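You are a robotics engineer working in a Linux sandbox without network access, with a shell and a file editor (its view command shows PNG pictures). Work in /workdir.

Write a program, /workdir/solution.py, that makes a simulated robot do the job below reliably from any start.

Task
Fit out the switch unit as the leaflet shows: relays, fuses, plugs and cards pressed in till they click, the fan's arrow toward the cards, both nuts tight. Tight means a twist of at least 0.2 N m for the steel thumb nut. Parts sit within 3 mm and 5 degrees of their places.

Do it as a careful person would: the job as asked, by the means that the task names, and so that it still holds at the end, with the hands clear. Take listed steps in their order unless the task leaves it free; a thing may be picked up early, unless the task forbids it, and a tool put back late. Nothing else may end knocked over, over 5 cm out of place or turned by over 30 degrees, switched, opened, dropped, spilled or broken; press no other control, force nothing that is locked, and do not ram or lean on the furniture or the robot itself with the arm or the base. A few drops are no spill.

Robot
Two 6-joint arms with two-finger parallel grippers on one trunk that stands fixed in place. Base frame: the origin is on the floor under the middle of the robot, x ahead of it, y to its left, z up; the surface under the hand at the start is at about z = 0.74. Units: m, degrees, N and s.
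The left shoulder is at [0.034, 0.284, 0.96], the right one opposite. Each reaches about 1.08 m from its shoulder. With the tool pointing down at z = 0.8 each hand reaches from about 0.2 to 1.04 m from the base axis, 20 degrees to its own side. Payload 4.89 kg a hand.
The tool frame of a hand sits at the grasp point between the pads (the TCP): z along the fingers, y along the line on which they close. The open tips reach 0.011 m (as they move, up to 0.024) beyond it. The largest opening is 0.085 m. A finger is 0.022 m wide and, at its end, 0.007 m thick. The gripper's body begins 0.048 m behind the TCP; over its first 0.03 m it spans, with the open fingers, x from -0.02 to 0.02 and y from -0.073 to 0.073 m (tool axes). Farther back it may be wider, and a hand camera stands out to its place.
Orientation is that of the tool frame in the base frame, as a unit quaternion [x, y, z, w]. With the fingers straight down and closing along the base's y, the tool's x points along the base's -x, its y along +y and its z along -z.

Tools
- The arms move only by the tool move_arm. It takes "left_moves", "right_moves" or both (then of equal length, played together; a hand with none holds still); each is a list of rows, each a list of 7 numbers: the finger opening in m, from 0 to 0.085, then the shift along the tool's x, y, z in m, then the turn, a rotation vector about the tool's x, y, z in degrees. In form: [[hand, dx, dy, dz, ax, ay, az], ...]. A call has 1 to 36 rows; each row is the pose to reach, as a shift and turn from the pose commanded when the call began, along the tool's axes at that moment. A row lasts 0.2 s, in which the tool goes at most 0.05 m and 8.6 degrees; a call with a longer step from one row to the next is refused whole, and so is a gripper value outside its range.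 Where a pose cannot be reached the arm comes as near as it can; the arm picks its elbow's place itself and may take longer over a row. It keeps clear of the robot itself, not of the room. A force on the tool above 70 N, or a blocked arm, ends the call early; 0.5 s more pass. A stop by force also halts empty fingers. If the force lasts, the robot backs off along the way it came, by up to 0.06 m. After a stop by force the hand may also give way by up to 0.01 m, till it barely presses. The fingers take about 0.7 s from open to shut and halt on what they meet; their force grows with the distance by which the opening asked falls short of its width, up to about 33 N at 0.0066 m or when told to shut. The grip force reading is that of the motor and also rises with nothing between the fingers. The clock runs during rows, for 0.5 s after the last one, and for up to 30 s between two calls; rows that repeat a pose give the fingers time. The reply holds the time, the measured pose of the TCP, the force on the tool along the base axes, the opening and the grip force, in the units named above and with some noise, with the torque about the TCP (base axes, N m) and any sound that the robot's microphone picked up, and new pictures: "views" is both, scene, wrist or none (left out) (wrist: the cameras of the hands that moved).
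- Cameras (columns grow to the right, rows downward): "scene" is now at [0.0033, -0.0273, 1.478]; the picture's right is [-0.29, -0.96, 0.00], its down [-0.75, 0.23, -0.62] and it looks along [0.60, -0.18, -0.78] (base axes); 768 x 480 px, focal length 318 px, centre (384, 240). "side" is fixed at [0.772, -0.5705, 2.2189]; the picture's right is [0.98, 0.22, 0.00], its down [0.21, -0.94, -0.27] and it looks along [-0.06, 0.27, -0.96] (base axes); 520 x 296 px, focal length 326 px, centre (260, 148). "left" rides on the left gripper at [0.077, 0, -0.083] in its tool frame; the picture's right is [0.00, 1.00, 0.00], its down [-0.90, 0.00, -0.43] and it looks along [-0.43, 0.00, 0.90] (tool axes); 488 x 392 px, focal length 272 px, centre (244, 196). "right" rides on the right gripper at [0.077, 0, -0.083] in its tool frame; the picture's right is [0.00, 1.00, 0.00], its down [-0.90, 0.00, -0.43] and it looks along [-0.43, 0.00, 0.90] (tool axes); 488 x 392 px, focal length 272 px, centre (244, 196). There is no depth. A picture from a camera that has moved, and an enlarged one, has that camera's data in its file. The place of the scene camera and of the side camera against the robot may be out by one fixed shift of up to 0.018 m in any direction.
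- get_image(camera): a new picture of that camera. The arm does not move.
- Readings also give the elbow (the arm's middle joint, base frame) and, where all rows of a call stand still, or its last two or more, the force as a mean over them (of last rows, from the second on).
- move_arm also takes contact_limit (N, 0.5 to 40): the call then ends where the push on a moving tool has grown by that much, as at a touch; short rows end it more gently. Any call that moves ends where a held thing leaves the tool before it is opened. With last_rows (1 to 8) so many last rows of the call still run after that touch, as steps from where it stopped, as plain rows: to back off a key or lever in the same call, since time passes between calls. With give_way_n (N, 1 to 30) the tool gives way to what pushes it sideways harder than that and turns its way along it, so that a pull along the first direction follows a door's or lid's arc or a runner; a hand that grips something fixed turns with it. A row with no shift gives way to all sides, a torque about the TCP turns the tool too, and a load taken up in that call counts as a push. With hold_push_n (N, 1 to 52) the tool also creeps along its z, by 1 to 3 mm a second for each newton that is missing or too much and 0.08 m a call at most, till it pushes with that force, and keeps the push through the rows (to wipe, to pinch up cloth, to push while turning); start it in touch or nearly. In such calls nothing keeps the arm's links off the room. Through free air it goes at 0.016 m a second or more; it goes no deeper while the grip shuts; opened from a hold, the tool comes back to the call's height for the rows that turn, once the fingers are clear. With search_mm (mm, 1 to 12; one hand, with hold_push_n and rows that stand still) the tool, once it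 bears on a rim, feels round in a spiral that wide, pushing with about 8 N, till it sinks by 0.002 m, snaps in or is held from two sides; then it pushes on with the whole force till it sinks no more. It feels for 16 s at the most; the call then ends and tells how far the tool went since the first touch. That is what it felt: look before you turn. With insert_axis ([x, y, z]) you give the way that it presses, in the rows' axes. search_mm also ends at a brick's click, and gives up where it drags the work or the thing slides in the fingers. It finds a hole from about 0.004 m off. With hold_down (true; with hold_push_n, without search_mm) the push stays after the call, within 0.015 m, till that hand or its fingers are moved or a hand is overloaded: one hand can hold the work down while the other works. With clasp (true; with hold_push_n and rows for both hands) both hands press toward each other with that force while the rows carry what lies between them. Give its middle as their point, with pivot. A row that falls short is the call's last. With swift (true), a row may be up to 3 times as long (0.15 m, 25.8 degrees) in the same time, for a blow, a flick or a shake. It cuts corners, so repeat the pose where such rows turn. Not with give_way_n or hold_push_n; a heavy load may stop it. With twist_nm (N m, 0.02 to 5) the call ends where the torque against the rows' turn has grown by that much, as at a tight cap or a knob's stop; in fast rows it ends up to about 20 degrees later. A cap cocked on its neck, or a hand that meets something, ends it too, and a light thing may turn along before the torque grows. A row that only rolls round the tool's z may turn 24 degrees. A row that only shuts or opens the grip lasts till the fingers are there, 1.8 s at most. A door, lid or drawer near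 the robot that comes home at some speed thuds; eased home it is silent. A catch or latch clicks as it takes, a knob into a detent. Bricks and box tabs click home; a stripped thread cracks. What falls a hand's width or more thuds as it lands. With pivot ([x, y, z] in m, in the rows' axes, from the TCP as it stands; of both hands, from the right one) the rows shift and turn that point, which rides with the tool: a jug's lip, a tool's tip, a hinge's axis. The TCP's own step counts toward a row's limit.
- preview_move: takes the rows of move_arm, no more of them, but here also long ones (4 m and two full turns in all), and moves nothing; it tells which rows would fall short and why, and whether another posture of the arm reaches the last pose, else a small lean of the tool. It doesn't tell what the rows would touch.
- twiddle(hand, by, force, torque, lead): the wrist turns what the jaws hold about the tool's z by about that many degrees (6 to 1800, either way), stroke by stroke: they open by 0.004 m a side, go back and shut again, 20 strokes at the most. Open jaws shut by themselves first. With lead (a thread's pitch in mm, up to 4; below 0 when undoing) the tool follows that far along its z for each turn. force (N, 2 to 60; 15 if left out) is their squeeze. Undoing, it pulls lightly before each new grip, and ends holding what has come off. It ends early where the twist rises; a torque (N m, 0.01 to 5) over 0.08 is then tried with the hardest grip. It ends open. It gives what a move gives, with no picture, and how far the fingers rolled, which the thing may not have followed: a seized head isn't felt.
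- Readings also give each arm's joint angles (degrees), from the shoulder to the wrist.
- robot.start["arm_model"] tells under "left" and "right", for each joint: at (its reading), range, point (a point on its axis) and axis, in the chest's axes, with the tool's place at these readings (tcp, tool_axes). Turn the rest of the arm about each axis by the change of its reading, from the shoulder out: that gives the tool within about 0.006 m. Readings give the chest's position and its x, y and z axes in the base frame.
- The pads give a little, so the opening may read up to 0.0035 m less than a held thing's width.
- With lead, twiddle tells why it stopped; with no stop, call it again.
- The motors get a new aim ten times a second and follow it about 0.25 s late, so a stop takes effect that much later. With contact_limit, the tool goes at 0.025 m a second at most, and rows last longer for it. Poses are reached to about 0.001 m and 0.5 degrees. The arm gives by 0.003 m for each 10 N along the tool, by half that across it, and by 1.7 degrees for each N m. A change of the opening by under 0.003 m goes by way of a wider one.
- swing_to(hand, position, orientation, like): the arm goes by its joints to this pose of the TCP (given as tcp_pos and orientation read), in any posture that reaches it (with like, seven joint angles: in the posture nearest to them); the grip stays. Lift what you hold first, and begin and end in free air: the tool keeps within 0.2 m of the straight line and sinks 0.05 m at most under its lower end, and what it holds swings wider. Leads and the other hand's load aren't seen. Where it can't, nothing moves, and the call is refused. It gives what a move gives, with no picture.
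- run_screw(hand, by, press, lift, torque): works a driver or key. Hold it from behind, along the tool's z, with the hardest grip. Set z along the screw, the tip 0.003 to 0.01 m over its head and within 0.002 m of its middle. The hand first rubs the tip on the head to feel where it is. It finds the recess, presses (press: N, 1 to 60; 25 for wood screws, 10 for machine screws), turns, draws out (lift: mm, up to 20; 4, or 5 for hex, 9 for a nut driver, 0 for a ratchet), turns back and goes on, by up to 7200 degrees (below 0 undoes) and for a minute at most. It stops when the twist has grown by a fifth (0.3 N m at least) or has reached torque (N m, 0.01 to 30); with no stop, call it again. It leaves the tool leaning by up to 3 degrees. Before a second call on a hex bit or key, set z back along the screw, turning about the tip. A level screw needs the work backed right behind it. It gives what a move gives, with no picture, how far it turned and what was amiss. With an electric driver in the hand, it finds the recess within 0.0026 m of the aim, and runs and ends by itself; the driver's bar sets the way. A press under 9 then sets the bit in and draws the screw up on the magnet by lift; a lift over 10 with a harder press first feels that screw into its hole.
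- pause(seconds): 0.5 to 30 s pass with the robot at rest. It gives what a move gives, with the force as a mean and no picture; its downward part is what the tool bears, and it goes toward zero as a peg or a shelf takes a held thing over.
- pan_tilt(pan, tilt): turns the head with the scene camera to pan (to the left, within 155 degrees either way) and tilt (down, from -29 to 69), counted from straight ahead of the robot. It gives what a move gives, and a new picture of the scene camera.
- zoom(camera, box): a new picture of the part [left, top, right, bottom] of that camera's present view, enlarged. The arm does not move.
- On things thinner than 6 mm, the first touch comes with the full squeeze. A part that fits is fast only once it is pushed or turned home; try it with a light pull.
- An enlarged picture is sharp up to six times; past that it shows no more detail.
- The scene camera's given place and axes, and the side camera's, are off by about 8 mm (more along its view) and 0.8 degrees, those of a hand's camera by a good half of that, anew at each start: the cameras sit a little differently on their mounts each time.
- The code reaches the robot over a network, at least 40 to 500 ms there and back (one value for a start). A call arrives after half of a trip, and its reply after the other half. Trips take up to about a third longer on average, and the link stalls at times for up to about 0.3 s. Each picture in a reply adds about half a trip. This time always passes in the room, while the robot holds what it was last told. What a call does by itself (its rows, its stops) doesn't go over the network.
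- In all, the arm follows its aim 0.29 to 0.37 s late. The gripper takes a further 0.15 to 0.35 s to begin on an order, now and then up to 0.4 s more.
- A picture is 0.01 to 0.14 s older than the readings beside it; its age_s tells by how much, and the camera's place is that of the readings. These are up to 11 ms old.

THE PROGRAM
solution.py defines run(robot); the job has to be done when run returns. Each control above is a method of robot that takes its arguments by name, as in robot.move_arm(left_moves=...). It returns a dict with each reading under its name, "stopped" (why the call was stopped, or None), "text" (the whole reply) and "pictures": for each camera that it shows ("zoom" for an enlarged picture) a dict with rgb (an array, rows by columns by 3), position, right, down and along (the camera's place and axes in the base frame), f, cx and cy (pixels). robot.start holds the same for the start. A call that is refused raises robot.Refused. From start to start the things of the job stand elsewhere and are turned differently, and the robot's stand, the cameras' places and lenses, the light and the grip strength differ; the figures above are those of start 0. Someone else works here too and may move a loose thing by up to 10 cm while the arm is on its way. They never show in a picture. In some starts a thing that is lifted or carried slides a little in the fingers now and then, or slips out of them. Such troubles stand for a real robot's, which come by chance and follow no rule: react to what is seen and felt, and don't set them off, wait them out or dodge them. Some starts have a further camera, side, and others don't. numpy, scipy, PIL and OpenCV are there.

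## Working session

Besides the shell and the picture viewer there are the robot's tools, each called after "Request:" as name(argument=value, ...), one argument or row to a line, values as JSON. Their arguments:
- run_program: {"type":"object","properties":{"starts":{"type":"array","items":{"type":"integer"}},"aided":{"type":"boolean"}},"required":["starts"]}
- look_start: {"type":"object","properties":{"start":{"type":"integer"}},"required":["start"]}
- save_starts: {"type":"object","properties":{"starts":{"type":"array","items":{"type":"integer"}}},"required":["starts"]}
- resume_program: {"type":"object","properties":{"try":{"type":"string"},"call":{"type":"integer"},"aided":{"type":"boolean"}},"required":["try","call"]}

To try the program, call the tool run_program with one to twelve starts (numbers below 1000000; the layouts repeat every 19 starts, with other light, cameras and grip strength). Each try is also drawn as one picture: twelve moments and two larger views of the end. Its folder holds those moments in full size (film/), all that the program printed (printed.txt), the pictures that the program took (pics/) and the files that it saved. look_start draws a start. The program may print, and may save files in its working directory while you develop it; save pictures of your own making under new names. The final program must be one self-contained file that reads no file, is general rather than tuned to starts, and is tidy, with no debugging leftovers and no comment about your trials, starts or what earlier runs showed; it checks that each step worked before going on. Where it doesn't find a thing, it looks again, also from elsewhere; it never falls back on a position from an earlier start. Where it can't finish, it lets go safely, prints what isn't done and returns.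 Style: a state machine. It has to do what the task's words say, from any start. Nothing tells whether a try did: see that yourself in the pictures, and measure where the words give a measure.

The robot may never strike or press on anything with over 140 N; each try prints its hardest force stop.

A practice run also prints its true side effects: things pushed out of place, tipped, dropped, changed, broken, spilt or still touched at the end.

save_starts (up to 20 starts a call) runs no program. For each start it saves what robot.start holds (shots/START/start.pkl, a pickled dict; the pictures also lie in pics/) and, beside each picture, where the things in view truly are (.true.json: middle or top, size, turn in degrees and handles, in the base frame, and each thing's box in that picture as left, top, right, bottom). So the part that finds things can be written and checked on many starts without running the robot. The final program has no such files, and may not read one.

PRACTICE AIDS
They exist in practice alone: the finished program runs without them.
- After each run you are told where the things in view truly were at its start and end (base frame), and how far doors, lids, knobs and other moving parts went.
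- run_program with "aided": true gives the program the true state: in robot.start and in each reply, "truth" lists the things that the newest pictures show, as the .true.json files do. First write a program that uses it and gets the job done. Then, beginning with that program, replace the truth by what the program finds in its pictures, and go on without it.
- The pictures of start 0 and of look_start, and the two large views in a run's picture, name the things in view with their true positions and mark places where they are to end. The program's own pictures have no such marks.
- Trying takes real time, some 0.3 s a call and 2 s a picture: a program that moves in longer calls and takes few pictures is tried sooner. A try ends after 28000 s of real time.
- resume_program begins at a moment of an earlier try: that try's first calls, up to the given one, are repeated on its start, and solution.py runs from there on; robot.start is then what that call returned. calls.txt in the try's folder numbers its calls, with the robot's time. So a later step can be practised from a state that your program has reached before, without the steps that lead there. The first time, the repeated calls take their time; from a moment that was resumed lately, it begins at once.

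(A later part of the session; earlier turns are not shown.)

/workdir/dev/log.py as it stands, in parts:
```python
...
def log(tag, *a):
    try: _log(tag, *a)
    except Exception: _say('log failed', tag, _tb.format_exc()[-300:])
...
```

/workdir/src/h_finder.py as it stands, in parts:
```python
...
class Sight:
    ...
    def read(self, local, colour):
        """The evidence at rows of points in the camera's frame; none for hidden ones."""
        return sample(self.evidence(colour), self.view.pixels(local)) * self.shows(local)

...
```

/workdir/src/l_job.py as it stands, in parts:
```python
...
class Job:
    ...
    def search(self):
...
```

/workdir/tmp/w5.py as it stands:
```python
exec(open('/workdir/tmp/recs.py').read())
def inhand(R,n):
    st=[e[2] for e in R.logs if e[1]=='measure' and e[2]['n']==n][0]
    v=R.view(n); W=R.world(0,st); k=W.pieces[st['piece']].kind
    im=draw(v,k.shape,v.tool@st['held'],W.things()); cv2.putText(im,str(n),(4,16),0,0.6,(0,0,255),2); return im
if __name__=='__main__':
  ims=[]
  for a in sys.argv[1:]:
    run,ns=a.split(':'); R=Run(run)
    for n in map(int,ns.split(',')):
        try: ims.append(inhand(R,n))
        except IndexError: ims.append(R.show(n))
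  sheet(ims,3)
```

```bash
cd /workdir && cat src/c_vision.py | sed -n 1,268p
```

```text
# ---------------------------------------------------------------- pictures

# Per colour: its hue, the half width of that, and the least saturation.
HUES = {"red": (357, 11, 0.15), "orange": (23, 11, 0.22), "yellow": (49, 12, 0.28), "green": (115, 27, 0.14),
        "board": (150, 19, 0.24), "blue": (215, 17, 0.26), "purple": (268, 24, 0.2)}
TABLE_COLOUR = np.array([0.432, 0.51, 0.485])
STRIDE = 3


def likeness(hsv, colour):
    """How much each pixel (hue in degrees, saturation and value in 0..1) looks like the colour."""
    hue, saturation, value = hsv[..., 0], hsv[..., 1], hsv[..., 2]
    chroma = value * saturation
    if colour in HUES:
        middle, half, least = HUES[colour]
        return (ramp(np.abs(wrap(hue - middle)), half + 4, half - 3) * ramp(saturation, least, least + 0.12)
                * ramp(chroma, *((0.025, 0.06) if colour == "green" else (0.04, 0.09))))
    if colour == "vivid":
        return ramp(saturation, 0.24, 0.36) * ramp(chroma, 0.05, 0.09)
    if colour == "dark":
        return ramp(value, 0.3, 0.22)
    if colour == "black":
        not_bench = np.maximum(ramp(np.abs(hue - 155), 15, 40), ramp(chroma, 0.05, 0.02))
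        return ramp(value, 0.6, 0.42) * ramp(chroma, 0.13, 0.08) * not_bench
    neutral = ramp(saturation * np.cos(np.radians(hue - 161)), 0.115, 0.06) * ramp(saturation, 0.22, 0.13)
    if colour == "white":
        return ramp(value, 0.36, 0.52) * neutral
    beige = ramp(saturation, 0.085, 0.125) * ramp(value, 0.42, 0.55) * ramp(np.abs(hue - 55), 28, 16)
    return ramp(value, 0.14, 0.24) * neutral * (1 - beige)


class View:
    """A picture, and its camera's pose corrected by `error` (true pose in the frame of the stated one)."""

    def __init__(self, picture, error=np.eye(4), gains=1.0):
        self.rgb = np.asarray(picture["rgb"])
        axes = np.stack([picture["right"], picture["down"], picture["along"]], 1)
        self.stated = pose(picture["position"], Rotation.from_matrix(axes).as_matrix())
        self.pose = self.stated @ error
        self.f, self.centre = picture["f"], np.array([picture["cx"], picture["cy"]]) - 0.5
        self.size = np.array(self.rgb.shape[1::-1])
        self.smooth = cv2.GaussianBlur((self.rgb / 255 * gains).astype(np.float32), (0, 0), 0.7)
        self.hidden_by = []
        self._masks, self._layers = {}, {}

    def mask(self, colour):
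        if colour not in self._masks:
            self._masks = dict(list(self._masks.items())[-3:])
            self._masks[colour] = (255 * likeness(cv2.cvtColor(self.smooth, cv2.COLOR_RGB2HSV), colour)).astype(np.uint8)
        return self._masks[colour] / np.float32(255)

    def edge_field(self, blur):
        """Per pixel: a vector up to 1 long, at twice the angle of the edges within `blur` pixels of it."""
        root = np.sqrt(self.smooth + 0.01)
        across, down = (cv2.Sobel(root, cv2.CV_32F, *order, scale=1 / 8) for order in ((1, 0), (0, 1)))
        tensor = np.stack([down ** 2 - across ** 2, -2 * across * down, down ** 2 + across ** 2], -1).sum(2)
        tensor = cv2.GaussianBlur(tensor, (0, 0), blur)
        return tensor[..., :2] / (tensor[..., 2:] + 3e-4 / blur)

    def alignment(self, field, points, tangents):
        """From -1 to 1: how well an edge field runs along the tangents at rows of points, all in the camera's frame."""
        pixels = self.pixels(points)
        x, y = np.moveaxis(tangents[..., :2] * points[..., 2:] - points[..., :2] * tangents[..., 2:], -1, 0)
        cosine, sine = np.moveaxis(sample(field, pixels), -1, 0)
        return (cosine * (x * x - y * y) + sine * 2 * x * y) / (x * x + y * y + 1e-12) * self.inside(pixels)

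    def pixels(self, local):
        return self.centre + self.f * local[..., :2] / np.maximum(local[..., 2:], 1e-3)

    def project(self, points):
        return self.pixels(apply(inverse(self.pose), points))

    def rays(self, pixels):
        flat = (np.asarray(pixels) - self.centre) / self.f
        return np.concatenate([flat, np.ones_like(flat[..., :1])], -1) @ self.pose[:3, :3].T

    def on_level(self, pixels, height):
        rays = self.rays(pixels)
        return self.pose[:3, 3] + rays * (height - self.pose[2, 3]) / rays[..., 2:]

    def inside(self, pixels, margin=0):
        return np.all((pixels >= margin) & (pixels <= self.size - 1 - margin), -1)

    def unhidden(self, points, things=()):
        """Which points have a free line of sight past the things, each (shape, pose)."""
        eye = self.pose[:3, 3]
        return first_hits(eye, points - eye, [*self.hidden_by, *things], 0.3 * MM)[0] > 0.99

    def coarse(self):
        """The middles of the picture's cells of STRIDE x STRIDE pixels."""
        return np.stack(np.meshgrid(*(np.arange(STRIDE // 2, n, STRIDE) for n in self.size)), -1)

    def render(self, things):
        """The depth and the colour that the things give each cell."""
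        depths, colours = np.full(self.coarse.shape[:2], 9.0, np.float32), np.full(self.coarse.shape[:2], "none", "U8")
        for shape, T in [*self.hidden_by, *things]:
            key = shape, T.tobytes(), self.pose.tobytes()
            if key not in self._layers:
                depth, colour = first_hits(self.pose[:3, 3], self.rays(self.coarse).reshape(-1, 3), [(shape, T)])
                cells = np.flatnonzero(np.isfinite(depth))
                self._layers[key] = cells, depth[cells], colour[cells]
            cells, depth, colour = self._layers[key]
            nearer = depth < depths.flat[cells]
            depths.flat[cells[nearer]], colours.flat[cells[nearer]] = depth[nearer], colour[nearer]
        return depths, colours


def first_hits(eye, rays, things, grow=0.0):
    """Per ray from the eye: the multiple of it at which one of the things is met, and the colour there."""
    depths, colours = np.full(len(rays), np.inf), np.full(len(rays), "none", "U8")
    directions = unit_vector(rays)
    for shape, T in things:
        way = apply(T, shape.middle) - eye
        near = np.flatnonzero(way @ way - (directions @ way) ** 2 < (shape.radius + grow) ** 2)
        if len(near):
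            depth, box, _ = shape.cast(apply(inverse(T), eye), rays[near] @ T[:3, :3], grow)
            nearer = depth < depths[near]
            depths[near[nearer]], colours[near[nearer]] = depth[nearer], shape.colours[box[nearer]]
    return depths, colours


def sample(image, pixels):
    pixels = pixels.astype(np.float32)
    return cv2.remap(image, pixels[..., 0], pixels[..., 1], cv2.INTER_LINEAR, borderMode=cv2.BORDER_REPLICATE)


class Edges:
    """The edges of a shape that a view should show, and the best matches within `reach` (m) of each."""

    def __init__(self, view, shape, T, reach, things=()):
        self.view = view
        points, tangents = shape.edges
        world = apply(T, points)
        pixels = view.project(world)
        along = view.project(apply(T, points + tangents * MM)) - pixels
        depth = apply(inverse(view.pose), world)[:, 2]
        keep = view.inside(pixels, 3) & (depth > 0.02) & (np.linalg.norm(along, axis=1) * depth / view.f > 0.25 * MM)
        eye = apply(inverse(T), view.pose[:3, 3])
        keep[keep] = shape.cast(eye, points[keep] - eye, -0.15 * MM)[0] > 0.997
        keep[keep] = view.unhidden(world[keep], things)
        index = np.flatnonzero(keep)
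        along = unit_vector(along[index])
        normals = along[:, ::-1] * (1, -1)
        hits = [shape.cast(eye, view.rays(pixels[index] + normals * side) @ T[:3, :3]) for side in (-1.5, 1.5)]
        before, after = (shape.colours[box] for _, box, _ in hits)
        with np.errstate(invalid="ignore"):
            crease = (hits[0][2] != hits[1][2]) | (np.abs(hits[0][0] - hits[1][0]) > 0.004)
        keep = ((before != after) | crease) & ~(np.isin(before, ("none", "dull")) & np.isin(after, ("none", "dull")))
        self.index = index[keep]
        self.points, self.normals = points[self.index], normals[keep]
        self.pixel_size = depth[self.index] / view.f
        self.start = pixels[self.index]
        self.outline = (before != after)[keep]
        if len(self.index):
            self._match(along[keep], before[keep], after[keep], reach)

    def _match(self, along, before, after, reach):
        span = int(np.clip(reach / np.median(self.pixel_size), 3, 60)) + 3
        offsets = np.arange(-span, span + 1.0)
        line = self.start[:, None] + offsets[:, None] * self.normals[:, None]
        profile = sum(sample(self.view.smooth, line + along[:, None] * k) for k in (-1.5, 0, 1.5)) / 3
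        root = np.sqrt(profile + 0.01)
        slope = np.linalg.norm(root[:, 2:] - root[:, :-2], axis=2)
        left, middle, right = slope[:, 1:-3], slope[:, 2:-2], slope[:, 3:-1]
        score = np.where((middle > left) & (middle >= right), middle / (middle + 0.06), 0)
        score *= self.view.inside(line[:, 3:-3], 1)
        hsv = cv2.cvtColor(profile, cv2.COLOR_RGB2HSV)
        for colour in set(before) | set(after):
            if colour in HUES or colour in ("black", "white", "grey"):
                like = likeness(hsv, colour)
                for mine, other, here, there in ((before, after, like[:, 1:-5], like[:, 5:-1]),
                                                 (after, before, like[:, 5:-1], like[:, 1:-5])):
                    rows = mine == colour
                    score[rows] *= 1 - (0.5 if colour == "grey" else 0.9) * (1 - here[rows])
                    rows &= other != colour
                    score[rows] *= 1 - (0.6 if colour in HUES else 0.3) * there[rows]
        best = np.argsort(-score, axis=1)[:, :4]
        peak = offsets[3:-3] + 0.5 * (left - right) / np.minimum(left - 2 * middle + right, -1e-6)
        self.offsets = np.take_along_axis(peak, best, 1)
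        self.scores = np.take_along_axis(score, best, 1) * np.where(self.outline, 1, 0.6)[:, None]

    def moved(self, to_camera):
        """How far (pixels) each edge point lies from where it was sought, along its normal."""
        return ((self.view.pixels(apply(to_camera, self.points)) - self.start) * self.normals).sum(1)

    def pull(self, moved, spread):
        """Per edge point: the way to its match (pixels) and how much that counts (0..1)."""
        miss = self.offsets - moved[:, None]
        width = np.maximum(spread / self.pixel_size, 0.7)[:, None]
        weight = self.scores * np.exp(-0.5 * (miss / width) ** 2) + 1e-12
        total = weight.sum(1)
        return (weight * miss).sum(1) / total, total / (total + 0.12)

    def support(self):
        """The edge points that lie on edges in the view against those that don't; level edges count most."""
        found = self.pull(np.zeros(len(self.index)), 0.3 * MM)[1] if len(self.index) else np.zeros(0)
        return 0.1 * (found - 0.15).sum() + (found - 0.3) @ np.abs(self.normals[:, 1])


def fit(shape, views, place, slack, reaches, things=()):
    """Fit numbers x, starting from zero and known to within `slack`, so the shape's edges meet the views'.

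    place(x) gives the shape's pose and the camera's pose for each view. Returns x and the share of
    the outline that was matched.
    """
    slack = np.asarray(slack, float)
    x, quality = np.zeros(len(slack)), 0.0

    def relative(values):
        T, cameras = place(values)
        return [inverse(camera) @ T for camera in cameras]

    for reach in reaches:
        found = [Edges(view, shape, view.pose @ C, reach, things) for view, C in zip(views, relative(x))]
        used = [i for i, edges in enumerate(found) if len(edges.index)]
        if not used:
            break
        for spread in reach * np.array([0.6, 0.45, 0.3, 0.2, 0.15]):
            now, varied = relative(x), [relative(x + step) for step in np.diag(slack * 0.01)]
            information, push, matched = np.eye(len(x)), -x / slack, []
            for i in used:
                edges = found[i]
                moved = edges.moved(now[i])
                miss, weight = edges.pull(moved, spread)
                matched.append(weight[edges.outline])
                slopes = np.stack([edges.moved(other[i]) - moved for other in varied], 1) / 0.01
                weight = weight / (0.3 + (max(spread, 0.3 * MM) / edges.pixel_size) ** 2) * min(1, 60 / len(weight))
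                information += slopes.T @ (slopes * weight[:, None])
                push += slopes.T @ (weight * miss)
            x = x + np.linalg.solve(information, push) * slack
            matched = np.concatenate(matched)
            quality = matched.sum() / (len(matched) + 10)
    return x, quality


def fit_pose(shape, views, T, slack, reaches, things=(), frame=np.eye(4)):
    """Refine a pose by shifts and turns about the shape's middle, along the axes of `frame`."""
    pivot = pose(apply(T, shape.middle), frame[:3, :3])
    rest = inverse(pivot) @ T
    slack = np.concatenate([np.multiply(slack[:3], MM), np.radians(slack[3:])])
    x, quality = fit(shape, views, lambda v: (pivot @ nudge(v) @ rest, [view.pose for view in views]), slack, reaches, things)
    return pivot @ nudge(x) @ rest, quality


def plan_grid(frame, x_range, y_range, step):
    """Points on the plane z = 0 of a frame, as rows along its x."""
    x, y = np.meshgrid(np.arange(*x_range, step), np.arange(*y_range, step))
    return apply(frame, np.stack([x, y, 0 * x], -1))


def find_board(view, height):
    """The unit's rough pose, from the green rectangle of its board; None if there is none."""
    grid = plan_grid(shift(z=height), (0.2, 1.3), (-0.9, 0.9), 2 * MM)
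    pixels = view.project(grid)
    green = ((sample(view.mask("board"), pixels) > 0.5) & view.inside(pixels)).astype(np.uint8)
    count, labels, stats, _ = cv2.connectedComponentsWithStats(cv2.morphologyEx(green, cv2.MORPH_OPEN, np.ones((3, 3))))
    if count < 2:
        return None
    board = grid[labels == 1 + stats[1:, cv2.CC_STAT_AREA].argmax()]
    (x, y), sides, angle = cv2.minAreaRect(board[:, :2].astype(np.float32))
    if not (0.32 < max(sides) < 0.39 and 0.15 < min(sides) < 0.22):
        return None
    rough = shift(x, y, height) @ turn(Z, angle + (90 if sides[0] < sides[1] else 0))
    fits = [fit_pose(UNIT, [view], rough @ turn(Z, flip), (10, 10, 1, 0.01, 0.01, 3), (0.015, 0.008)) for flip in (0, 180)]
    return max(fits, key=lambda result: result[1])[0]
```

```bash
cd /workdir/runs && awk '/INSPECT plug X1/{f=1} /INSPECT card in slot 1/{f=0} f' 016_start50/log.txt | grep -v "found\|shown" | cut -c1-170 | head -60; echo ======; awk '/INSPECT fuse F1/{f=1} /INSPECT fuse F2/{f=0} f' 016_start39/log.txt | grep -v "found\|shown" | cut -c1-170 | tail -22
```

```text
[454] INSPECT plug X1 long plug t=824.5 cpu=98 mem=327
[458]   seen long plug p0.71 q0.64 off 1 at [ -15.2 -108.0  11.8] E[-0.4 0.2 0.3] tilt 1/0 yaw -167/-167
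[458]   plan long plug 2.8 right lean 16 w 46+16 skew 0 
[460]   hover q0.46 p0.85 d[0.3 0.1 0.0]
[464]   gripped w 45.7 F[0.5, 0.1, 2.2] held-plan [-0.1 0.0 0.9]
[466]   measure q0.50 [0.3 0.2 0.3][-0.0 -1.5 0.0] now E[ 0.6 0.0 -0.5] tilt 2/0 yaw -167/-167
[468]   measure q0.47 [1.4 0.2 0.7][0.0 2.3 0.0] now E[ 1.2 -0.0 -1.3] tilt 2/6 yaw -90/-90
[472]   lined up [-0.4 0.7 13.0][ 0.2 -0.1 -0.3] F[0.5, -0.1, -0.7] w 45.7 t=854.3
[473]   lowered [-0.1 0.3 8.0][ 0.2 -0.3 -0.3] F[1.4, -0.1, -0.2] w 45.7 t=855.9
[474]   searched [5.6 0.0 3.4][-2.7 2.2 -0.0] F[0.9, -0.2, 5.5] w 45.7 t=873.3
[475]   lowered [ 5.6 -0.1 3.4][-2.6 1.9 -0.0] F[3.2, 0.8, 0.3] w 45.7 t=874.6
[476]   searched [ 6.1 -0.4 2.9][-2.4 2.2 2.6] F[8.4, -3.7, 5.3] w 46.0 t=892.0
[477]   pressed [ 6.2 -0.1 -1.0][-2.3 2.9 2.9] F[3.6, -6.7, 24.6] w 46.0 t=895.0
[478]   pulled [ 0.0 -0.0 0.2][-0.1 -0.6 -0.1] F[1.5, -0.1, 0.7] w 46.0 t=897.1
[481]   standing n1 [ 0.3 -0.2 0.6] a1.6 q0.42 E[-0.5 2.6 -5.6] tilt 0/10 yaw -90/-90
[481] PRESS plug X1 long plug t=900.3 cpu=102 mem=327
[483]   touched [-0.9 0.2 4.7] F[0.7, -0.3, 1.0]
[484]   tip pressed [ 1.2 -1.5 -2.3] F[-1.5, -4.5, 26.4]
[486]   standing n1 [0.0 0.0 8.0] a1.4 q0.23 E[-1.5 2.6 -5.6] tilt 0/10 yaw -90/-90
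[488]   standing n2 [ 0.0 0.1 -0.8] a1.1 q0.23 E[-1.5 2.6 -5.6] tilt 0/10 yaw -90/-90
[490]   standing n3 [ 0.4 0.2 -0.3] a2.7 q0.28 E[-1.5 2.6 -5.6] tilt 0/10 yaw -90/-90
[490] INSPECT plug X2 short plug t=914.9 cpu=103 mem=327
[494]   seen short plug p0.63 q0.48 off 0 at [ -98.8 -151.2  11.3] E[-0.4 -0.2 -0.3] tilt 0/0 yaw 169/168
[494]   plan short plug 0.9 right lean 0 w 23+16 skew 0 
[496]   hover q0.54 p0.84 d[0.3 0.0 0.0]
[500]   gripped w 22.9 F[-0.2, -0.1, 0.4] held-plan [1.6 0.0 0.7]
[502]   measure q0.41 [-0.6 0.6 -0.1][ 0.0 -0.1 0.0] now E[0.0 0.4 1.1] tilt 0/2 yaw 169/170
[504]   measure q0.38 [0.2 0.1 0.1][0.0 0.3 0.0] now E[0.4 1.0 0.8] tilt 1/2 yaw -90/-90
[507]   lined up [-0.1 -0.2 13.5][-0.3 0.1 -0.1] F[0.8, -0.3, -0.3] w 22.9 t=943.5
[508]   lowered [-0.8 -0.0 5.4][-0.2 0.3 -0.1] F[0.6, 0.2, -2.6] w 22.9 t=945.5
[509]   ! move_arm heard: snap
[509]   searched [-0.5 0.1 1.1][-1.5 -2.3 -0.1] F[-0.7, -0.5, 0.0] w 22.9 t=952.2
[510]   pressed [-0.6 0.3 0.8][-1.3 -2.3 -0.1] F[-7.0, -1.7, 22.2] w 22.9 t=955.0
[513]   standing n1 [0.6 0.3 2.6] a2.1 q0.55 E[-0.5 -1.4 -1.6] tilt 0/4 yaw -90/-90
[515]   standing n2 [0.7 0.8 1.0] a4.0 q0.55 E[-0.5 -1.4 -1.6] tilt 0/4 yaw -90/-90
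[517]   standing n3 [0.7 1.0 1.2] a3.5 q0.57 E[-0.5 -1.4 -1.6] tilt 0/4 yaw -90/-90
[517] INSPECT plug X3 medium plug t=963.3 cpu=107 mem=327
[522]   seen medium plug p0.75 q0.43 off 0 at [-346.0 240.2  11.3] E[-0.8 -0.3 -0.3] tilt 0/0 yaw 19/-159
[522]   plan medium plug 1.4 left lean 15 w 30+16 skew 0 
[524]   hover q0.48 p0.66 d[1.3 0.5 0.0]
[528]   gripped w 30.4 F[-0.5, 0.6, 0.6] held-plan [-0.4 0.0 -0.4]
[530]   measure q0.43 [-1.5 -0.4 -0.2][-0.0 -0.9 -0.0] now E[-0.8 -0.7 0.4] tilt 1/2 yaw 19/-160
[532]   measure q0.31 [1.5 0.0 0.5][ 0.0 -1.1 -0.0] now E[ 0.9 -0.4 -1.7] tilt 1/2 yaw -90/90
[536]   lined up [ 0.4 -0.6 14.3][-0.1 -0.2 -0.1] F[-0.2, 0.5, 0.5] w 30.4 t=999.1
[537]   lowered [-0.6 0.3 7.6][-0.0 0.0 -0.1] F[-0.1, 0.2, -2.7] w 30.4 t=1000.8
[538]   ! move_arm heard: snap
[538]   searched [-0.9 0.2 2.9][ 1.8 -1.4 -0.3] F[-0.3, -0.7, 0.8] w 30.4 t=1009.3
[539]   lowered [-0.9 0.2 2.9][ 1.8 -1.4 -0.3] F[-0.5, 0.7, 0.6] w 30.4 t=1010.6
[540]   searched [-0.7 0.3 2.9][ 2.5 -2.8 -0.4] F[0.8, -0.8, 0.8] w 30.4 t=1015.7
[541]   pressed [-0.7 0.4 2.6][ 2.2 -3.0 -0.4] F[1.8, -0.6, -0.7] w 30.4 t=1018.9
[544]   standing n1 [-0.1 0.2 1.3] a1.4 q0.51 E[-0.6 -0.4 -1.6] tilt 0/1 yaw -90/90
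[546]   standing n2 [-0.1 0.4 1.4] a1.2 q0.60 E[-0.6 -0.4 -1.6] tilt 0/1 yaw -90/90
[548]   standing n3 [-0.1 0.5 1.5] a1.5 q0.60 E[-0.6 -0.4 -1.6] tilt 0/1 yaw -90/90
[548] PRESS plug X3 medium plug t=1026.7 cpu=110 mem=327
[550]   touched [-0.3 0.7 1.2] F[0.1, -0.7, 0.7]
[551]   tip pressed [ 0.2 -0.2 0.5] F[-0.1, -0.5, 3.2]
[553]   standing n1 [ 0.1 -0.1 2.0] a1.2 q0.71 E[-0.6 -0.4 -1.6] tilt 0/1 yaw -90/89
[555]   standing n2 [ 0.5 -0.1 1.1] a1.1 q0.61 E[-0.6 -0.4 -1.6] tilt 0/1 yaw -90/89
======
[149] INSPECT fuse F1 orange fuse t=290.4 cpu=52 mem=344
[153]   seen orange fuse p0.85 q0.60 off 0 at [-409.5 -162.5  4.2] E[-0.3 0.1 0.2] tilt 88/88 yaw -106/74
[153]   plan orange fuse 6.6 left lean 43 w 29+16 skew 0 
[155]   hover q0.70 p0.97 d[-0.4 0.6 0.0]
[158]   gripped w 29.1 F[0.7, 0.1, 0.3] held-plan [-0.3 0.0 0.6]
[160]   measure q0.66 [0.2 0.2 0.1][-0.0 0.2 0.0] now E[-0.9 -0.1 0.2] tilt 88/88 yaw -115/71
[162]   measure q0.50 [ 0.1 -0.0 0.2][-0.0 -1.9 0.1] now E[ 0.9 0.1 -2.1] tilt 2/4 yaw -90/90
[163]   lined up [-0.3 0.1 17.7][ 0.1 0.2 -0.1] F[-0.3, 0.5, 0.0] w 29.1 t=315.3
[164]   lowered [-0.2 1.2 12.9][0.3 0.3 0.1] F[0.7, 0.7, 1.2] w 29.1 t=316.9
[165]   searched [-0.9 2.5 7.0][0.3 8.8 0.5] F[1.2, 1.3, 1.6] w 29.1 t=327.4
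[166]   lowered [-0.9 2.4 6.9][0.2 8.7 0.5] F[0.4, 1.5, 2.1] w 29.1 t=328.6
[167]   searched [-4.5 3.6 -4.6][ 0.2 10.2 0.3] F[0.6, -0.1, 1.4] w 28.1 t=344.1
[168]   pressed [-4.5 3.8 -4.8][ 0.4 10.5 0.2] F[-3.2, 2.3, 17.3] w 28.1 t=345.9
[169]   pulled [ 0.0 -0.0 0.2][-0.1 -0.1 -0.1] F[0.5, 0.1, 2.2] w 28.1 t=346.6
[172]   standing n1 [-0.1 -0.0 0.7] a2.2 q0.33 E[-4.0 -0.9 0.3] tilt 0/1 yaw -90/90
[172] PRESS fuse F1 orange fuse t=349.9 cpu=55 mem=344
[176]   touched [-0.3 -0.1 0.3] F[-0.5, 0.3, 0.6]
[177]   tip pressed [ 0.2 -0.2 0.1] F[-0.9, 1.1, 5.3]
[179]   standing n1 [0.4 0.4 9.6] a1.0 q0.64 E[-4.0 -0.9 0.3] tilt 0/1 yaw -90/90
[181]   standing n2 [0.3 0.4 1.4] a1.7 q0.49 E[-4.0 -0.9 0.3] tilt 0/1 yaw -90/90
[183]   standing n3 [0.2 0.5 0.1] a1.9 q0.37 E[-4.0 -0.9 0.3] tilt 0/1 yaw -90/90
```

```bash
cd /workdir/runs && ls 016_start50 | head -20; tail -c 1500 016_start50/printed.txt; cd /workdir; export OMP_NUM_THREADS=1 OPENBLAS_NUM_THREADS=1; python3 tmp/w5.py 016_start50:468,481,486,488,490,517 016_start39:162,172,183
```

```text
calls.txt
film
film.png
log.txt
pics
printed.txt
rec.pks
solution.py
relay K4: the blue relay has slipped out
fuse F4: the fingers have missed the blue fuse
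fuse F4: the fingers have missed the blue fuse
fuse F4: the fingers have missed the blue fuse
fuse F4: the fingers have missed the blue fuse
fuse F4: the fingers have missed the blue fuse
the unit is fitted out
```

View /workdir/tmp/a.png

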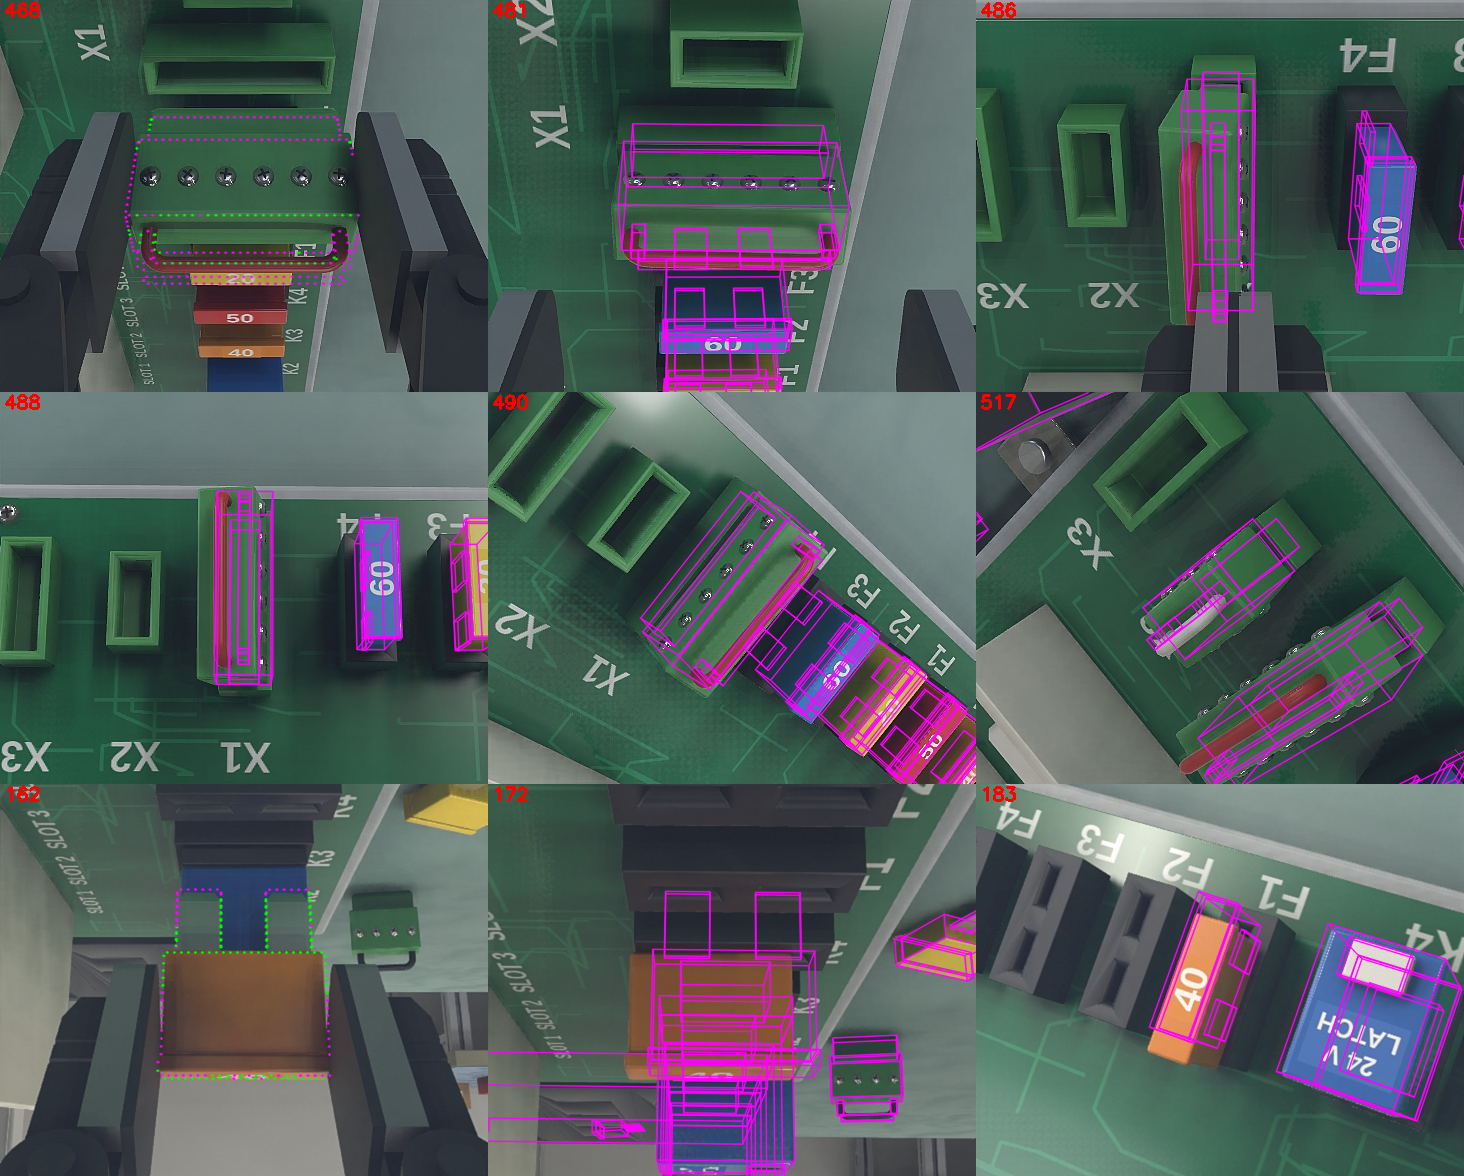

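```bash
cd /workdir && cat > tmp/s1.py <<'E'
import re,glob,sys,collections
pat=sys.argv[1]
kinds=sys.argv[2].split(',')
for kind in kinds:
  print('==',kind)
  for f in sorted(glob.glob(f'runs/{pat}*/log.txt')):
    L=open(f).read().split('\n'); cur=None; out=[]
    for l in L:
        m=re.match(r'\[(\d+)\] INSPECT (.*?) t=',l)
        if m:
            if cur and out: print(f.split('/')[1][9:].ljust(3),cur[:9],' '.join(out))
            cur=m.group(2) if m.group(2).startswith(kind) else None; out=[]; meas=''
            continue
        if not cur: continue
        if ' measure ' in l:
            e=re.search(r'now E\[(.*?)\] tilt (\d+)/(\d+)',l); meas=f"E({e.group(1).strip()}) t{e.group(2)}/{e.group(3)}" if e else '?'
        if 'heard: snap' in l and out: out.append('*')
        m=re.match(r'\[(\d+)\]   (lined up|lowered|searched|pressed|pulled) \[(.*?)\]',l)
        if m:
            z=float(m.group(3).split()[2]); t=m.group(2)
            out.append(f'@{m.group(1)} '+meas if t=='lined up' else t[:2]+f'{z:.0f}')
        if 'PRESS' in l: out.append('P')
        if 'SETBACK' in l and out: out.append('X')
        m=re.search(r'standing n(\d).*E\[(.*?)\] tilt \d+/(\d+)',l)
        if m:
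            if out and out[-1].startswith('>'): out.pop()
            out.append(f'>n{m.group(1)} t{m.group(3)}')
E
python3 tmp/s1.py 016 plug
```

```text
== plug
14  plug X1 l @360 E(-0.7 0.4 -0.2) t1/2 lo6 se2 lo2 * se-0 pr-0 >n1 t1
14  plug X2 s @386 E(0.2 0.1 -0.8) t1/2 lo5 * se0 pr-0 >n1 t0
14  plug X3 m @411 E(0.6 0.6 0.8) t1/2 lo5 * se0 pr-1 >n1 t0
15  plug X1 l @342 E(1.2 -0.3 -2.2) t0/2 lo10 * se3 lo3 se4 pr2 >n1 t0
15  plug X2 s @384 E(-0.5 0.3 -0.3) t0/2 lo6 * se-0 pr-0 >n1 t1
15  plug X3 m @434 E(-0.2 -0.3 -0.4) t0/2 lo7 * se1 pr0 >n2 t4
32  plug X1 l @369 E(-0.5 -0.6 0.7) t1/1 lo6 * se1 pr1 >n1 t1
32  plug X2 s @394 E(-0.9 0.3 0.0) t0/2 lo7 * se0 pr0 >n1 t2
32  plug X3 m @436 E(-0.3 0.6 0.1) t1/2 lo8 * se1 pr1 >n1 t0
35  plug X1 l @339 E(0.5 -0.0 -0.4) t1/2 lo8 * se0 pr0 >n1 t1
35  plug X2 s @364 E(-0.1 0.3 -0.4) t0/2 lo6 * se1 pr1 >n1 t3
35  plug X3 m @388 E(0.5 -0.2 -0.2) t0/3 lo8 * se0 pr0 >n1 t1
36  plug X1 l @339 E(-0.7 -0.0 0.1) t1/1 lo6 * se1 lo1 se2 pr1 >n3 t2 P >n2 t0
36  plug X2 s @375 E(-0.1 -0.4 -0.5) t1/3 lo6 * se0 pr0 >n2 t1
36  plug X3 m @402 E(-0.4 -0.4 0.8) t1/1 lo6 * se0 pr0 >n2 t3
37  plug X1 l @543 E(0.1 -0.2 -0.9) t0/2 lo7 * se1 lo1 se1 pr1 >n1 t3
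37  plug X2 s @570 E(0.2 -0.2 -1.1) t1/1 lo5 * se1 pr0 >n2 t1
37  plug X3 m @595 E(0.1 0.1 -1.0) t0/0 lo6 * se1 pr0 >n2 t0
49  plug X1 l @384 E(-0.8 -0.3 0.6) t0/1 lo6 se4 lo3 se3 lo3 se3 pr3 >n1 t6 P * >n3 t0
49  plug X2 s @423 E(-0.8 -0.4 -1.6) t2/1 lo8 * se3 lo3 se3 pr3 >n1 t1
49  plug X3 m @446 E(-0.6 0.2 0.3) t2/3 lo7 se4 lo4 * se0 pr0 >n1 t0
5   plug X1 l @570 E(0.4 -0.4 -1.0) t2/2 lo6 se3 lo3 * se1 lo1 se1 pr0 >n2 t4
5   plug X2 s @599 E(0.6 -0.0 -0.1) t2/1 lo5 * se0 pr0 >n1 t1
5   plug X3 m @623 E(1.3 -0.6 -2.6) t1/2 lo9 * se3 lo3 se3 pr3 >n1 t1
50  plug X1 l @472 E(1.2 -0.0 -1.3) t2/6 lo8 se3 lo3 se3 pr-1 pu0 >n1 t10 P >n3 t10
50  plug X2 s @507 E(0.4 1.0 0.8) t1/2 lo5 * se1 pr1 >n3 t4
50  plug X3 m @536 E(0.9 -0.4 -1.7) t1/2 lo8 * se3 lo3 se3 pr3 >n3 t1 P >n2 t1
57  plug X1 l @335 E(0.2 0.0 -0.5) t0/2 lo6 * se0 pr-1 >n2 t3
57  plug X2 s @362 E(1.0 -0.4 -0.5) t2/2 lo8 * se0 pr-2 >n3 t5
57  plug X3 m @416 E(1.5 -0.5 -2.4) t1/2 lo8 * se3 lo3 se2 pr2 >n1 t0
9   plug X1 l @300 E(0.0 0.0 -0.1) t0/2 lo6 * se2 lo2 se1 pr1 >n3 t4 P >n3 t3
9   plug X2 s @339 E(-0.1 0.2 0.7) t0/2 lo5 * se0 pr0 >n1 t1
9   plug X3 m @363 E(-0.2 -0.2 -0.3) t1/2 lo6 * se1 pr1 >n1 t1
```

```bash
cd /workdir && python3 tmp/s1.py 016 relay,fuse | cut -c1-130 | sed 's/ E(/ (/; s/relay //; s/fuse //'
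```

```text
== relay
14  K1  @72 (-0.3 -0.5 0.2) t6/6 lo6 * se-1 pr-1 >n1 t0
14  K2  @96 (0.0 0.1 -0.2) t1/0 lo6 * se-0 pr-0 >n1 t0
14  K3  @119 (-0.2 -0.2 -0.3) t0/0 lo5 * se0 pr0 >n1 t2
14  K4  @143 (-0.1 -0.0 0.5) t0/1 lo6 * se-0 pr-0 >n1 t0
15  K1  @79 (-0.0 -0.2 -0.2) t0/0 lo5 * se-0 pr-0 >n1 t1
15  K2  @102 (-0.4 -0.7 0.2) t0/0 lo6 * se-1 pr-1 >n1 t0
15  K3  @125 (0.1 0.5 -0.6) t1/1 lo9 * se0 pr0 >n1 t0
15  K4  @149 (2.1 -0.6 -3.1) t2/6 lo10 * se3 lo3 se3 pr3 >n2 t3
32  K1  @74 (-0.2 0.0 1.0) t0/0 lo8 * se0 pr0 >n1 t1
32  K2  @98 (-0.6 0.1 0.8) t0/1 lo6 * se-0 pr-0 >n1 t0
32  K3  @122 (-0.3 0.5 0.6) t0/0 lo8 * se-0 pr-0 >n1 t1
32  K4  @146 (-1.2 0.3 1.3) t0/0 lo5 * se-0 pr-0 >n1 t0
35  K1  @76 (-0.1 -0.2 0.7) t1/0 lo8 * se-0 pr-0 >n1 t2
35  K2  @99 (-0.6 0.5 0.8) t0/0 lo6 * se-1 pr-1 >n1 t0
35  K3  @123 (0.1 -0.4 -1.0) t0/0 lo6 * se-0 pr-0 >n1 t1
35  K4  @146 (-0.3 -0.1 0.5) t1/0 lo6 * se-0 pr-0 >n1 t0
36  K1  @72 (-1.1 0.0 0.5) t0/0 lo6 * se-0 pr-0 >n1 t0
36  K2  @96 (-0.9 0.1 1.1) t1/0 lo6 * se-1 pr-1 >n1 t0
36  K3  @136 (-1.2 -0.8 0.4) t1/1 lo5 * se0 pr-0 >n1 t2
36  K4  @176 (-1.3 -0.6 1.2) t0/1 lo5 * se-0 pr-0 >n1 t1
37  K1  @71 (-0.1 0.4 -0.5) t0/1 lo6 * se0 pr-0 >n1 t3
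37  K2  @94 (-0.1 0.1 -0.2) t0/1 lo6 * se0 pr-0 >n1 t0
37  K3  @118 (-0.4 -0.7 0.2) t0/0 lo5 * se-0 pr-0 >n1 t0
37  K4  @140 (-0.7 0.2 -0.3) t0/0 lo5 * se0 pr0 >n1 t2
39  K1  @72 (-0.7 -0.5 -0.6) t1/1 lo9 * se0 pr0 >n1 t0
39  K2  @96 (-1.0 0.2 0.6) t0/1 lo6 * se-0 pr-0 >n1 t1
39  K3  @120 (-0.5 0.4 0.2) t1/1 lo6 * se-0 pr-0 >n1 t0
39  K4  @143 (-0.4 -0.2 0.6) t1/1 lo6 * se-0 pr-0 >n1 t1
49  K1  @72 (-0.3 -0.4 0.8) t0/0 lo6 * se0 pr0 >n1 t0
49  K2  @95 (-1.2 -0.4 1.2) t1/0 lo5 * se-1 pr-1 >n1 t2
49  K3  @144 (-0.5 -0.5 1.3) t0/0 lo5 * se-0 pr-0 >n1 t0
49  K4  @167 (-0.7 -0.3 0.8) t1/1 lo6 * se1 pr1 >n1 t1
5   K1  @78 (-0.4 -0.2 0.2) t0/1 lo6 * se0 pr0 >n1 t3
5   K2  @102 (0.5 -0.1 -1.2) t1/1 lo9 * se1 pr1 >n1 t0
5   K3  @126 (-0.4 0.7 0.7) t1/2 lo4 * se-1 pr-1 >n1 t2
5   K4  @150 (-0.6 0.0 -0.4) t0/0 lo8 * se-1 pr-1 >n1 t0
50  K1  @77 (0.1 -0.6 0.5) t1/0 lo8 * se-0 pr-0 >n1 t0
50  K2  @101 (-0.4 -0.7 0.8) t1/0 lo5 * se-0 pr-0 >n1 t0
50  K3  @124 (-0.6 -0.6 1.1) t1/1 lo6 * se0 pr-0 >n2 t2
50  K4  @185 (-0.8 -0.8 1.4) t1/1 lo8 * se1 pr0 >n2 t2
57  K1  @76 (-0.2 0.0 0.2) t0/0 lo5 * se0 pr0 >n1 t2
57  K2  @100 (-0.2 -0.2 -0.6) t1/4 lo8 * se1 pr0 >n1 t3
57  K3  @123 (-0.3 0.1 -0.2) t1/1 lo5 * se0 pr-0 >n1 t2
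57  K4  @147 (-1.1 0.1 1.5) t1/0 lo8 * se-1 pr-1 >n1 t1
9   K1  @78 (-0.8 -0.4 0.4) t0/0 lo6 * se-0 pr-0 >n1 t0
9   K2  @101 (-0.4 -0.4 0.6) t0/0 lo6 * se-0 pr-0 >n1 t0
9   K3  @122 (-0.3 -0.6 0.2) t1/1 lo6 * se-0 pr-1 >n1 t0
9   K4  @146 (-0.7 -0.4 0.7) t0/0 lo6 * se0 pr0 >n1 t2
== fuse
14  F1 o @164 (1.2 0.3 -1.2) t1/2 lo5 * se-2 pr-2 >n1 t0
14  F2 r @205 (0.7 0.8 0.3) t0/1 lo10 * se-4 pr-4 >n1 t0
14  F3 y @247 (3.2 -0.2 1.7) t0/11 lo1 pr-2 pu0 @257 E(0.3 0.3 10.3) t0/20 lo-2 pr-8 pu1 @267 E(0.2 0.9 10.8) t0/20 lo-1 pr-
14  F3 y @294 (1.2 -0.3 -1.4) t1/0 lo5 * se-6 pr-6 >n1 t0
14  F4 b @335 (0.2 0.0 -0.9) t0/1 lo5 * se-5 pr-5 >n1 t0
15  F1 o @193 (-0.3 -0.1 -0.3) t1/1 lo6 * se0 pr-1 >n1 t0
15  F2 r @233 (2.5 -0.1 1.9) t0/9 lo12 se-0 pr-3 pu-0 >n3 t25 X
15  F2 r @269 (0.1 -0.3 -0.3) t0/1 lo8 * se-0 pr-1 >n1 t0
15  F3 y @293 (-0.0 0.7 -0.1) t0/1 lo4 * se-0 pr-0 >n1 t0
15  F4 b @318 (-0.1 -0.1 -0.2) t2/2 lo5 * se-0 pr-0 >n1 t0
32  F1 o @187 (-0.1 0.9 0.5) t0/1 lo8 * se0 pr0 >n1 t0
32  F2 r @247 (-0.5 0.9 0.4) t0/1 lo9 * se0 pr0 >n1 t1
32  F3 y @287 (0.2 -0.0 0.6) t0/1 lo5 * se0 pr-0 >n1 t0
32  F4 b @344 (0.4 0.7 0.3) t1/0 lo10 * se0 pr0 >n1 t0
35  F1 o @171 (0.3 1.0 -0.7) t0/1 lo5 * se0 pr-0 >n1 t0
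35  F2 r @230 (-0.1 0.1 -0.4) t0/1 lo4 * se0 pr0 >n1 t1
35  F3 y @272 (0.3 0.8 -0.2) t0/2 lo9 * se0 pr0 >n1 t0
35  F4 b @318 (1.0 0.6 -0.7) t1/1 lo5 * se0 pr-0 >n1 t1
36  F1 o @243 (-0.5 -0.0 0.4) t1/1 lo6 * se0 pr-0 >n1 t0
36  F2 r @268 (-0.2 -0.1 -0.5) t1/1 lo6 * se1 pr0 >n1 t0
36  F3 y @291 (-0.6 0.2 -0.4) t1/1 lo4 * se0 pr-0 >n2 t0
36  F4 b @317 (-0.0 -0.1 0.8) t0/1 lo8 * se-0 pr-0 >n1 t0
37  F1 o @294 (0.4 0.1 -0.3) t0/1 lo5 * se0 pr-2 >n1 t0
37  F2 r @335 (-0.0 0.3 -0.8) t0/2 lo4 * se-0 pr-2 >n1 t1
37  F3 y @480 (-0.9 -0.1 -0.6) t0/2 lo11 * se-0 pr-3 >n1 t0
37  F4 b @520 (0.4 -0.3 -1.7) t1/2 lo6 * se1 pr-1 >n1 t0
39  F1 o @163 (0.9 0.1 -2.1) t2/4 lo13 se7 lo7 se-5 pr-5 pu0 >n1 t1 P >n3 t1
39  F2 r @227 (-1.0 0.4 -0.5) t1/2 lo4 * se-1 pr-1 >n2 t0
39  F3 y @340 (2.0 -0.7 0.9) t0/8 lo13 se1 pr-1 pu-0 @348 E(0.5 -0.3 0.7) t0/4 lo4 * se-0 pr-1 >n2 t0
49  F1 o @203 (-0.5 0.1 0.2) t1/2 lo5 * se0 pr0 >n3 t0
49  F2 r @290 (0.5 -0.0 0.2) t1/1 lo5 * se1 pr1 >n1 t0
49  F3 y @314 (2.5 -0.6 -1.0) t1/2 lo8 * se3 lo3 se3 pr-1 >n2 t0
49  F4 b @359 (0.5 -0.1 0.9) t0/1 lo5 * se0 pr1 >n1 t1
5   F1 o @174 (-0.5 0.1 -0.9) t1/3 lo5 * se-0 pr-1 >n1 t0
5   F2 r @386 (-1.0 -0.3 -0.2) t1/1 lo4 * se-1 pr-2 >n1 t0
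5   F3 y @441 (-0.3 0.3 -1.0) t0/2 lo4 * se-1 pr-1 >n1 t0
5   F4 b @545 (-0.4 0.3 -1.1) t0/1 lo5 * se0 pr0 >n1 t0
50  F1 o @211 (-0.5 -1.1 -0.3) t0/1 lo6 * se1 pr-0 >n2 t0
50  F2 r @253 (0.5 0.2 0.8) t1/1 lo5 * se-0 pr-0 >n1 t0
50  F3 y @295 (-0.0 -0.0 0.5) t0/2 lo11 * se1 pr1 >n2 t0
50  F4 b @448 (-0.0 0.2 0.5) t0/1 lo6 * se0 pr0 >n1 t1
57  F1 o @186 (-0.4 0.4 0.1) t0/2 lo4 * se-1 pr-4 >n2 t1
57  F2 r @228 (0.1 -0.6 -0.1) t1/2 lo12 * se-0 pr-4 >n2 t0
57  F3 y @271 (0.4 0.5 -0.5) t0/2 lo6 * se-1 pr-4 >n2 t0
57  F4 b @312 (0.4 -0.2 -0.4) t0/1 lo5 * se-0 pr-4 >n1 t0
9   F1 o @170 (-0.1 0.3 0.2) t0/1 lo6 * se0 pr0 >n1 t0
9   F2 r @195 (0.1 -0.3 0.2) t0/1 lo5 * se1 pr0 >n1 t0
9   F3 y @237 (0.5 0.6 0.0) t0/1 lo8 * se0 pr0 >n1 t0
9   F4 b @279 (-0.6 -0.1 -0.1) t0/1 lo5 * se0 pr0 >n1 t0
```

```bash
cd /workdir/runs && awk '/INSPECT plug X2/{f=1} /INSPECT card in slot 1/{f=0} f' 016_start15/log.txt | grep -v "found\|shown" | cut -c1-150 | sed -n '13,32p'; echo; awk '/REVIEW/{f=1} f' 016_start15/log.txt | grep -v found | cut -c1-150 | head -12;  echo; awk '/REVIEW/{f=1} f' 016_start57/log.txt | grep -v found | cut -c1-150 | head -12; echo; grep -B9 "SETBACK the medium plug has slipped" 016_start57/log.txt | cut -c1-150; grep -h "twiddle" 016_*/log.txt | grep '!' | cut -c1-150 | sed 's/^\[[0-9]*\]//' | sort | uniq -c
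```

```text
[380]   measure q0.27 [0.1 0.0 0.0][-0.0 -0.1 0.0] now E[-0.5 0.3 -0.3] tilt 0/2 yaw 90/90
[384]   lined up [ 0.2 0.3 14.3][-0.1 -0.1 -0.2] F[-0.3, -0.1, 0.0] w 22.9 t=676.9
[385]   lowered [-0.5 0.3 6.4][-0.2 0.1 -0.2] F[1.5, -0.7, -0.7] w 22.9 t=678.6
[386]   ! move_arm heard: snap
[386]   searched [-0.5 -0.6 -0.0][-0.0 -0.0 -0.2] F[0.5, 0.3, 0.4] w 22.9 t=681.4
[387]   pressed [-0.6 -0.7 -0.2][-0.2 0.2 -0.2] F[-5.2, 1.0, 20.0] w 22.9 t=683.9
[390]   standing n1 [0.7 0.1 0.9] a0.4 q0.42 E[-0.4 -0.1 0.5] tilt 0/1 yaw 90/90
[390] INSPECT plug X3 medium plug t=687.3 cpu=84 mem=336
[394]   seen medium plug p0.71 q0.53 off 0 at [-159.4 181.5  11.3] E[ 0.5 -0.7 0.8] tilt 0/0 yaw -175/-175
[394]   plan medium plug 1.1 left lean 0 w 30+16 skew 0 
[396]   hover q0.44 p0.68 d[-0.3 0.5 0.0]
[400]   gripped w 30.4 F[-0.8, -0.2, 0.7] held-plan [-0.8 0.0 -0.1]
[402]   measure q0.33 [-0.2 -0.0 -0.1][ 0.0 -1.4 -0.0] now E[ 0.5 -0.1 -0.2] tilt 1/0 yaw -176/-175
[403]   ! move_arm heard: thud; stopped in row 12 (left hand): the held thing left the tool; the commanded pose is now the measured one
[403] SETBACK the medium plug has slipped out
[403] RECOVER plug X3 medium plug t=707.9 cpu=86 mem=336
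[404] SEARCH plug X3 medium plug t=709.4 cpu=86 mem=336
[416] INSPECT plug X3 medium plug t=719.0 cpu=87 mem=336
[420]   seen medium plug p0.73 q0.59 off 0 at [-98.1 136.0 11.3] E[-0.0 -0.9 0.8] tilt 0/0 yaw -13/167
[420]   plan medium plug 0.8 left lean 0 w 30+16 skew 0 

[684] REVIEW right nut nut t=1515.5 cpu=112 mem=447
[704]   shown short plug 4 0.26
[704]   shown medium plug 4 -0.74
[705]   standing n1 [0.0 0.0 0.0] a0.0 q0.00 E[-0.4 0.9 -0.5] tilt 0/4 yaw -90/90
[707]   standing n2 [ 0.2 -0.4 1.5] a4.1 q0.47 E[-0.4 0.9 -0.5] tilt 0/4 yaw -90/90
[709]   standing n3 [ 0.4 -0.6 1.0] a4.1 q0.50 E[-0.4 0.9 -0.5] tilt 0/4 yaw -90/90
[709]   shown filter 4 -0.71
[710]   standing n1 [0.1 0.2 3.5] a3.8 q0.58 E[-0.2 -0.2 0.3] tilt 0/0 yaw -90/-90
[712]   standing n2 [0.6 0.7 2.8] a2.6 q0.63 E[-0.2 -0.2 0.3] tilt 0/0 yaw -90/-90
[714]   standing n3 [ 0.3 0.4 -0.0] a0.6 q0.61 E[-0.2 -0.2 0.3] tilt 0/0 yaw -90/-90
[714] SEARCH plug X3 medium plug t=1543.7 cpu=115 mem=447
[726]   shown kit tray 0 0.0

[657] REVIEW right nut nut t=1585.1 cpu=112 mem=445
[675]   shown long plug 4 -0.72
[676]   standing n1 [0.1 0.8 0.1] a3.8 q0.57 E[-0.2 -1.1 -0.7] tilt 0/3 yaw 90/90
[676]   shown short plug 4 -0.91
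[677]   standing n1 [ 0.5 -1.0 1.2] a3.7 q0.50 E[-0.2 0.9 -0.7] tilt 0/5 yaw 90/91
[679]   standing n2 [ 0.6 -0.9 1.3] a4.5 q0.53 E[-0.2 0.9 -0.7] tilt 0/5 yaw 90/91
[681]   standing n3 [ 0.5 -0.9 0.9] a4.1 q0.50 E[-0.2 0.9 -0.7] tilt 0/5 yaw 90/91
[681]   shown medium plug 4 -0.73
[682]   standing n1 [0.2 0.2 0.3] a0.6 q0.46 E[-0.2 -0.1 0.3] tilt 0/0 yaw 90/-89
[682]   shown white card 4 0.1
[682]   shown filter 4 -0.75
[683]   standing n1 [ 0.0 -0.4 0.3] a3.2 q0.52 E[-0.0 -1.2 0.1] tilt 0/0 yaw -90/-90

[370]   standing n2 [ 0.3 -0.8 0.4] a4.1 q0.54 E[-0.2 0.9 -0.7] tilt 0/5 yaw 90/91
[372]   standing n3 [ 0.2 -0.8 0.5] a4.0 q0.51 E[-0.2 0.9 -0.7] tilt 0/5 yaw 90/91
[372] INSPECT plug X3 medium plug t=730.5 cpu=84 mem=350
[376]   seen medium plug p0.74 q0.52 off 0 at [-197.8 -142.4  11.3] E[-0.3 0.0 0.6] tilt 0/0 yaw 176/-5
[376]   plan medium plug 0.8 right lean 0 w 30+16 skew 0 
[378]   hover q0.47 p0.85 d[ 0.2 -0.3 0.0]
[382]   gripped w 30.3 F[0.7, 0.9, 0.5] held-plan [0.2 0.0 0.3]
[384]   measure q0.37 [-0.0 0.0 -0.0][-0.1 -2.0 0.1] now E[-0.3 -0.3 0.0] tilt 2/0 yaw 176/-4
[385]   ! move_arm heard: thud; stopped in row 11 (right hand): the held thing left the tool; the commanded pose is now the measured one
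[385] SETBACK the medium plug has slipped out
      1    ! twiddle the grip shut on nothing
     21    ! twiddle the twist at the wrist rose to the torque asked for
```

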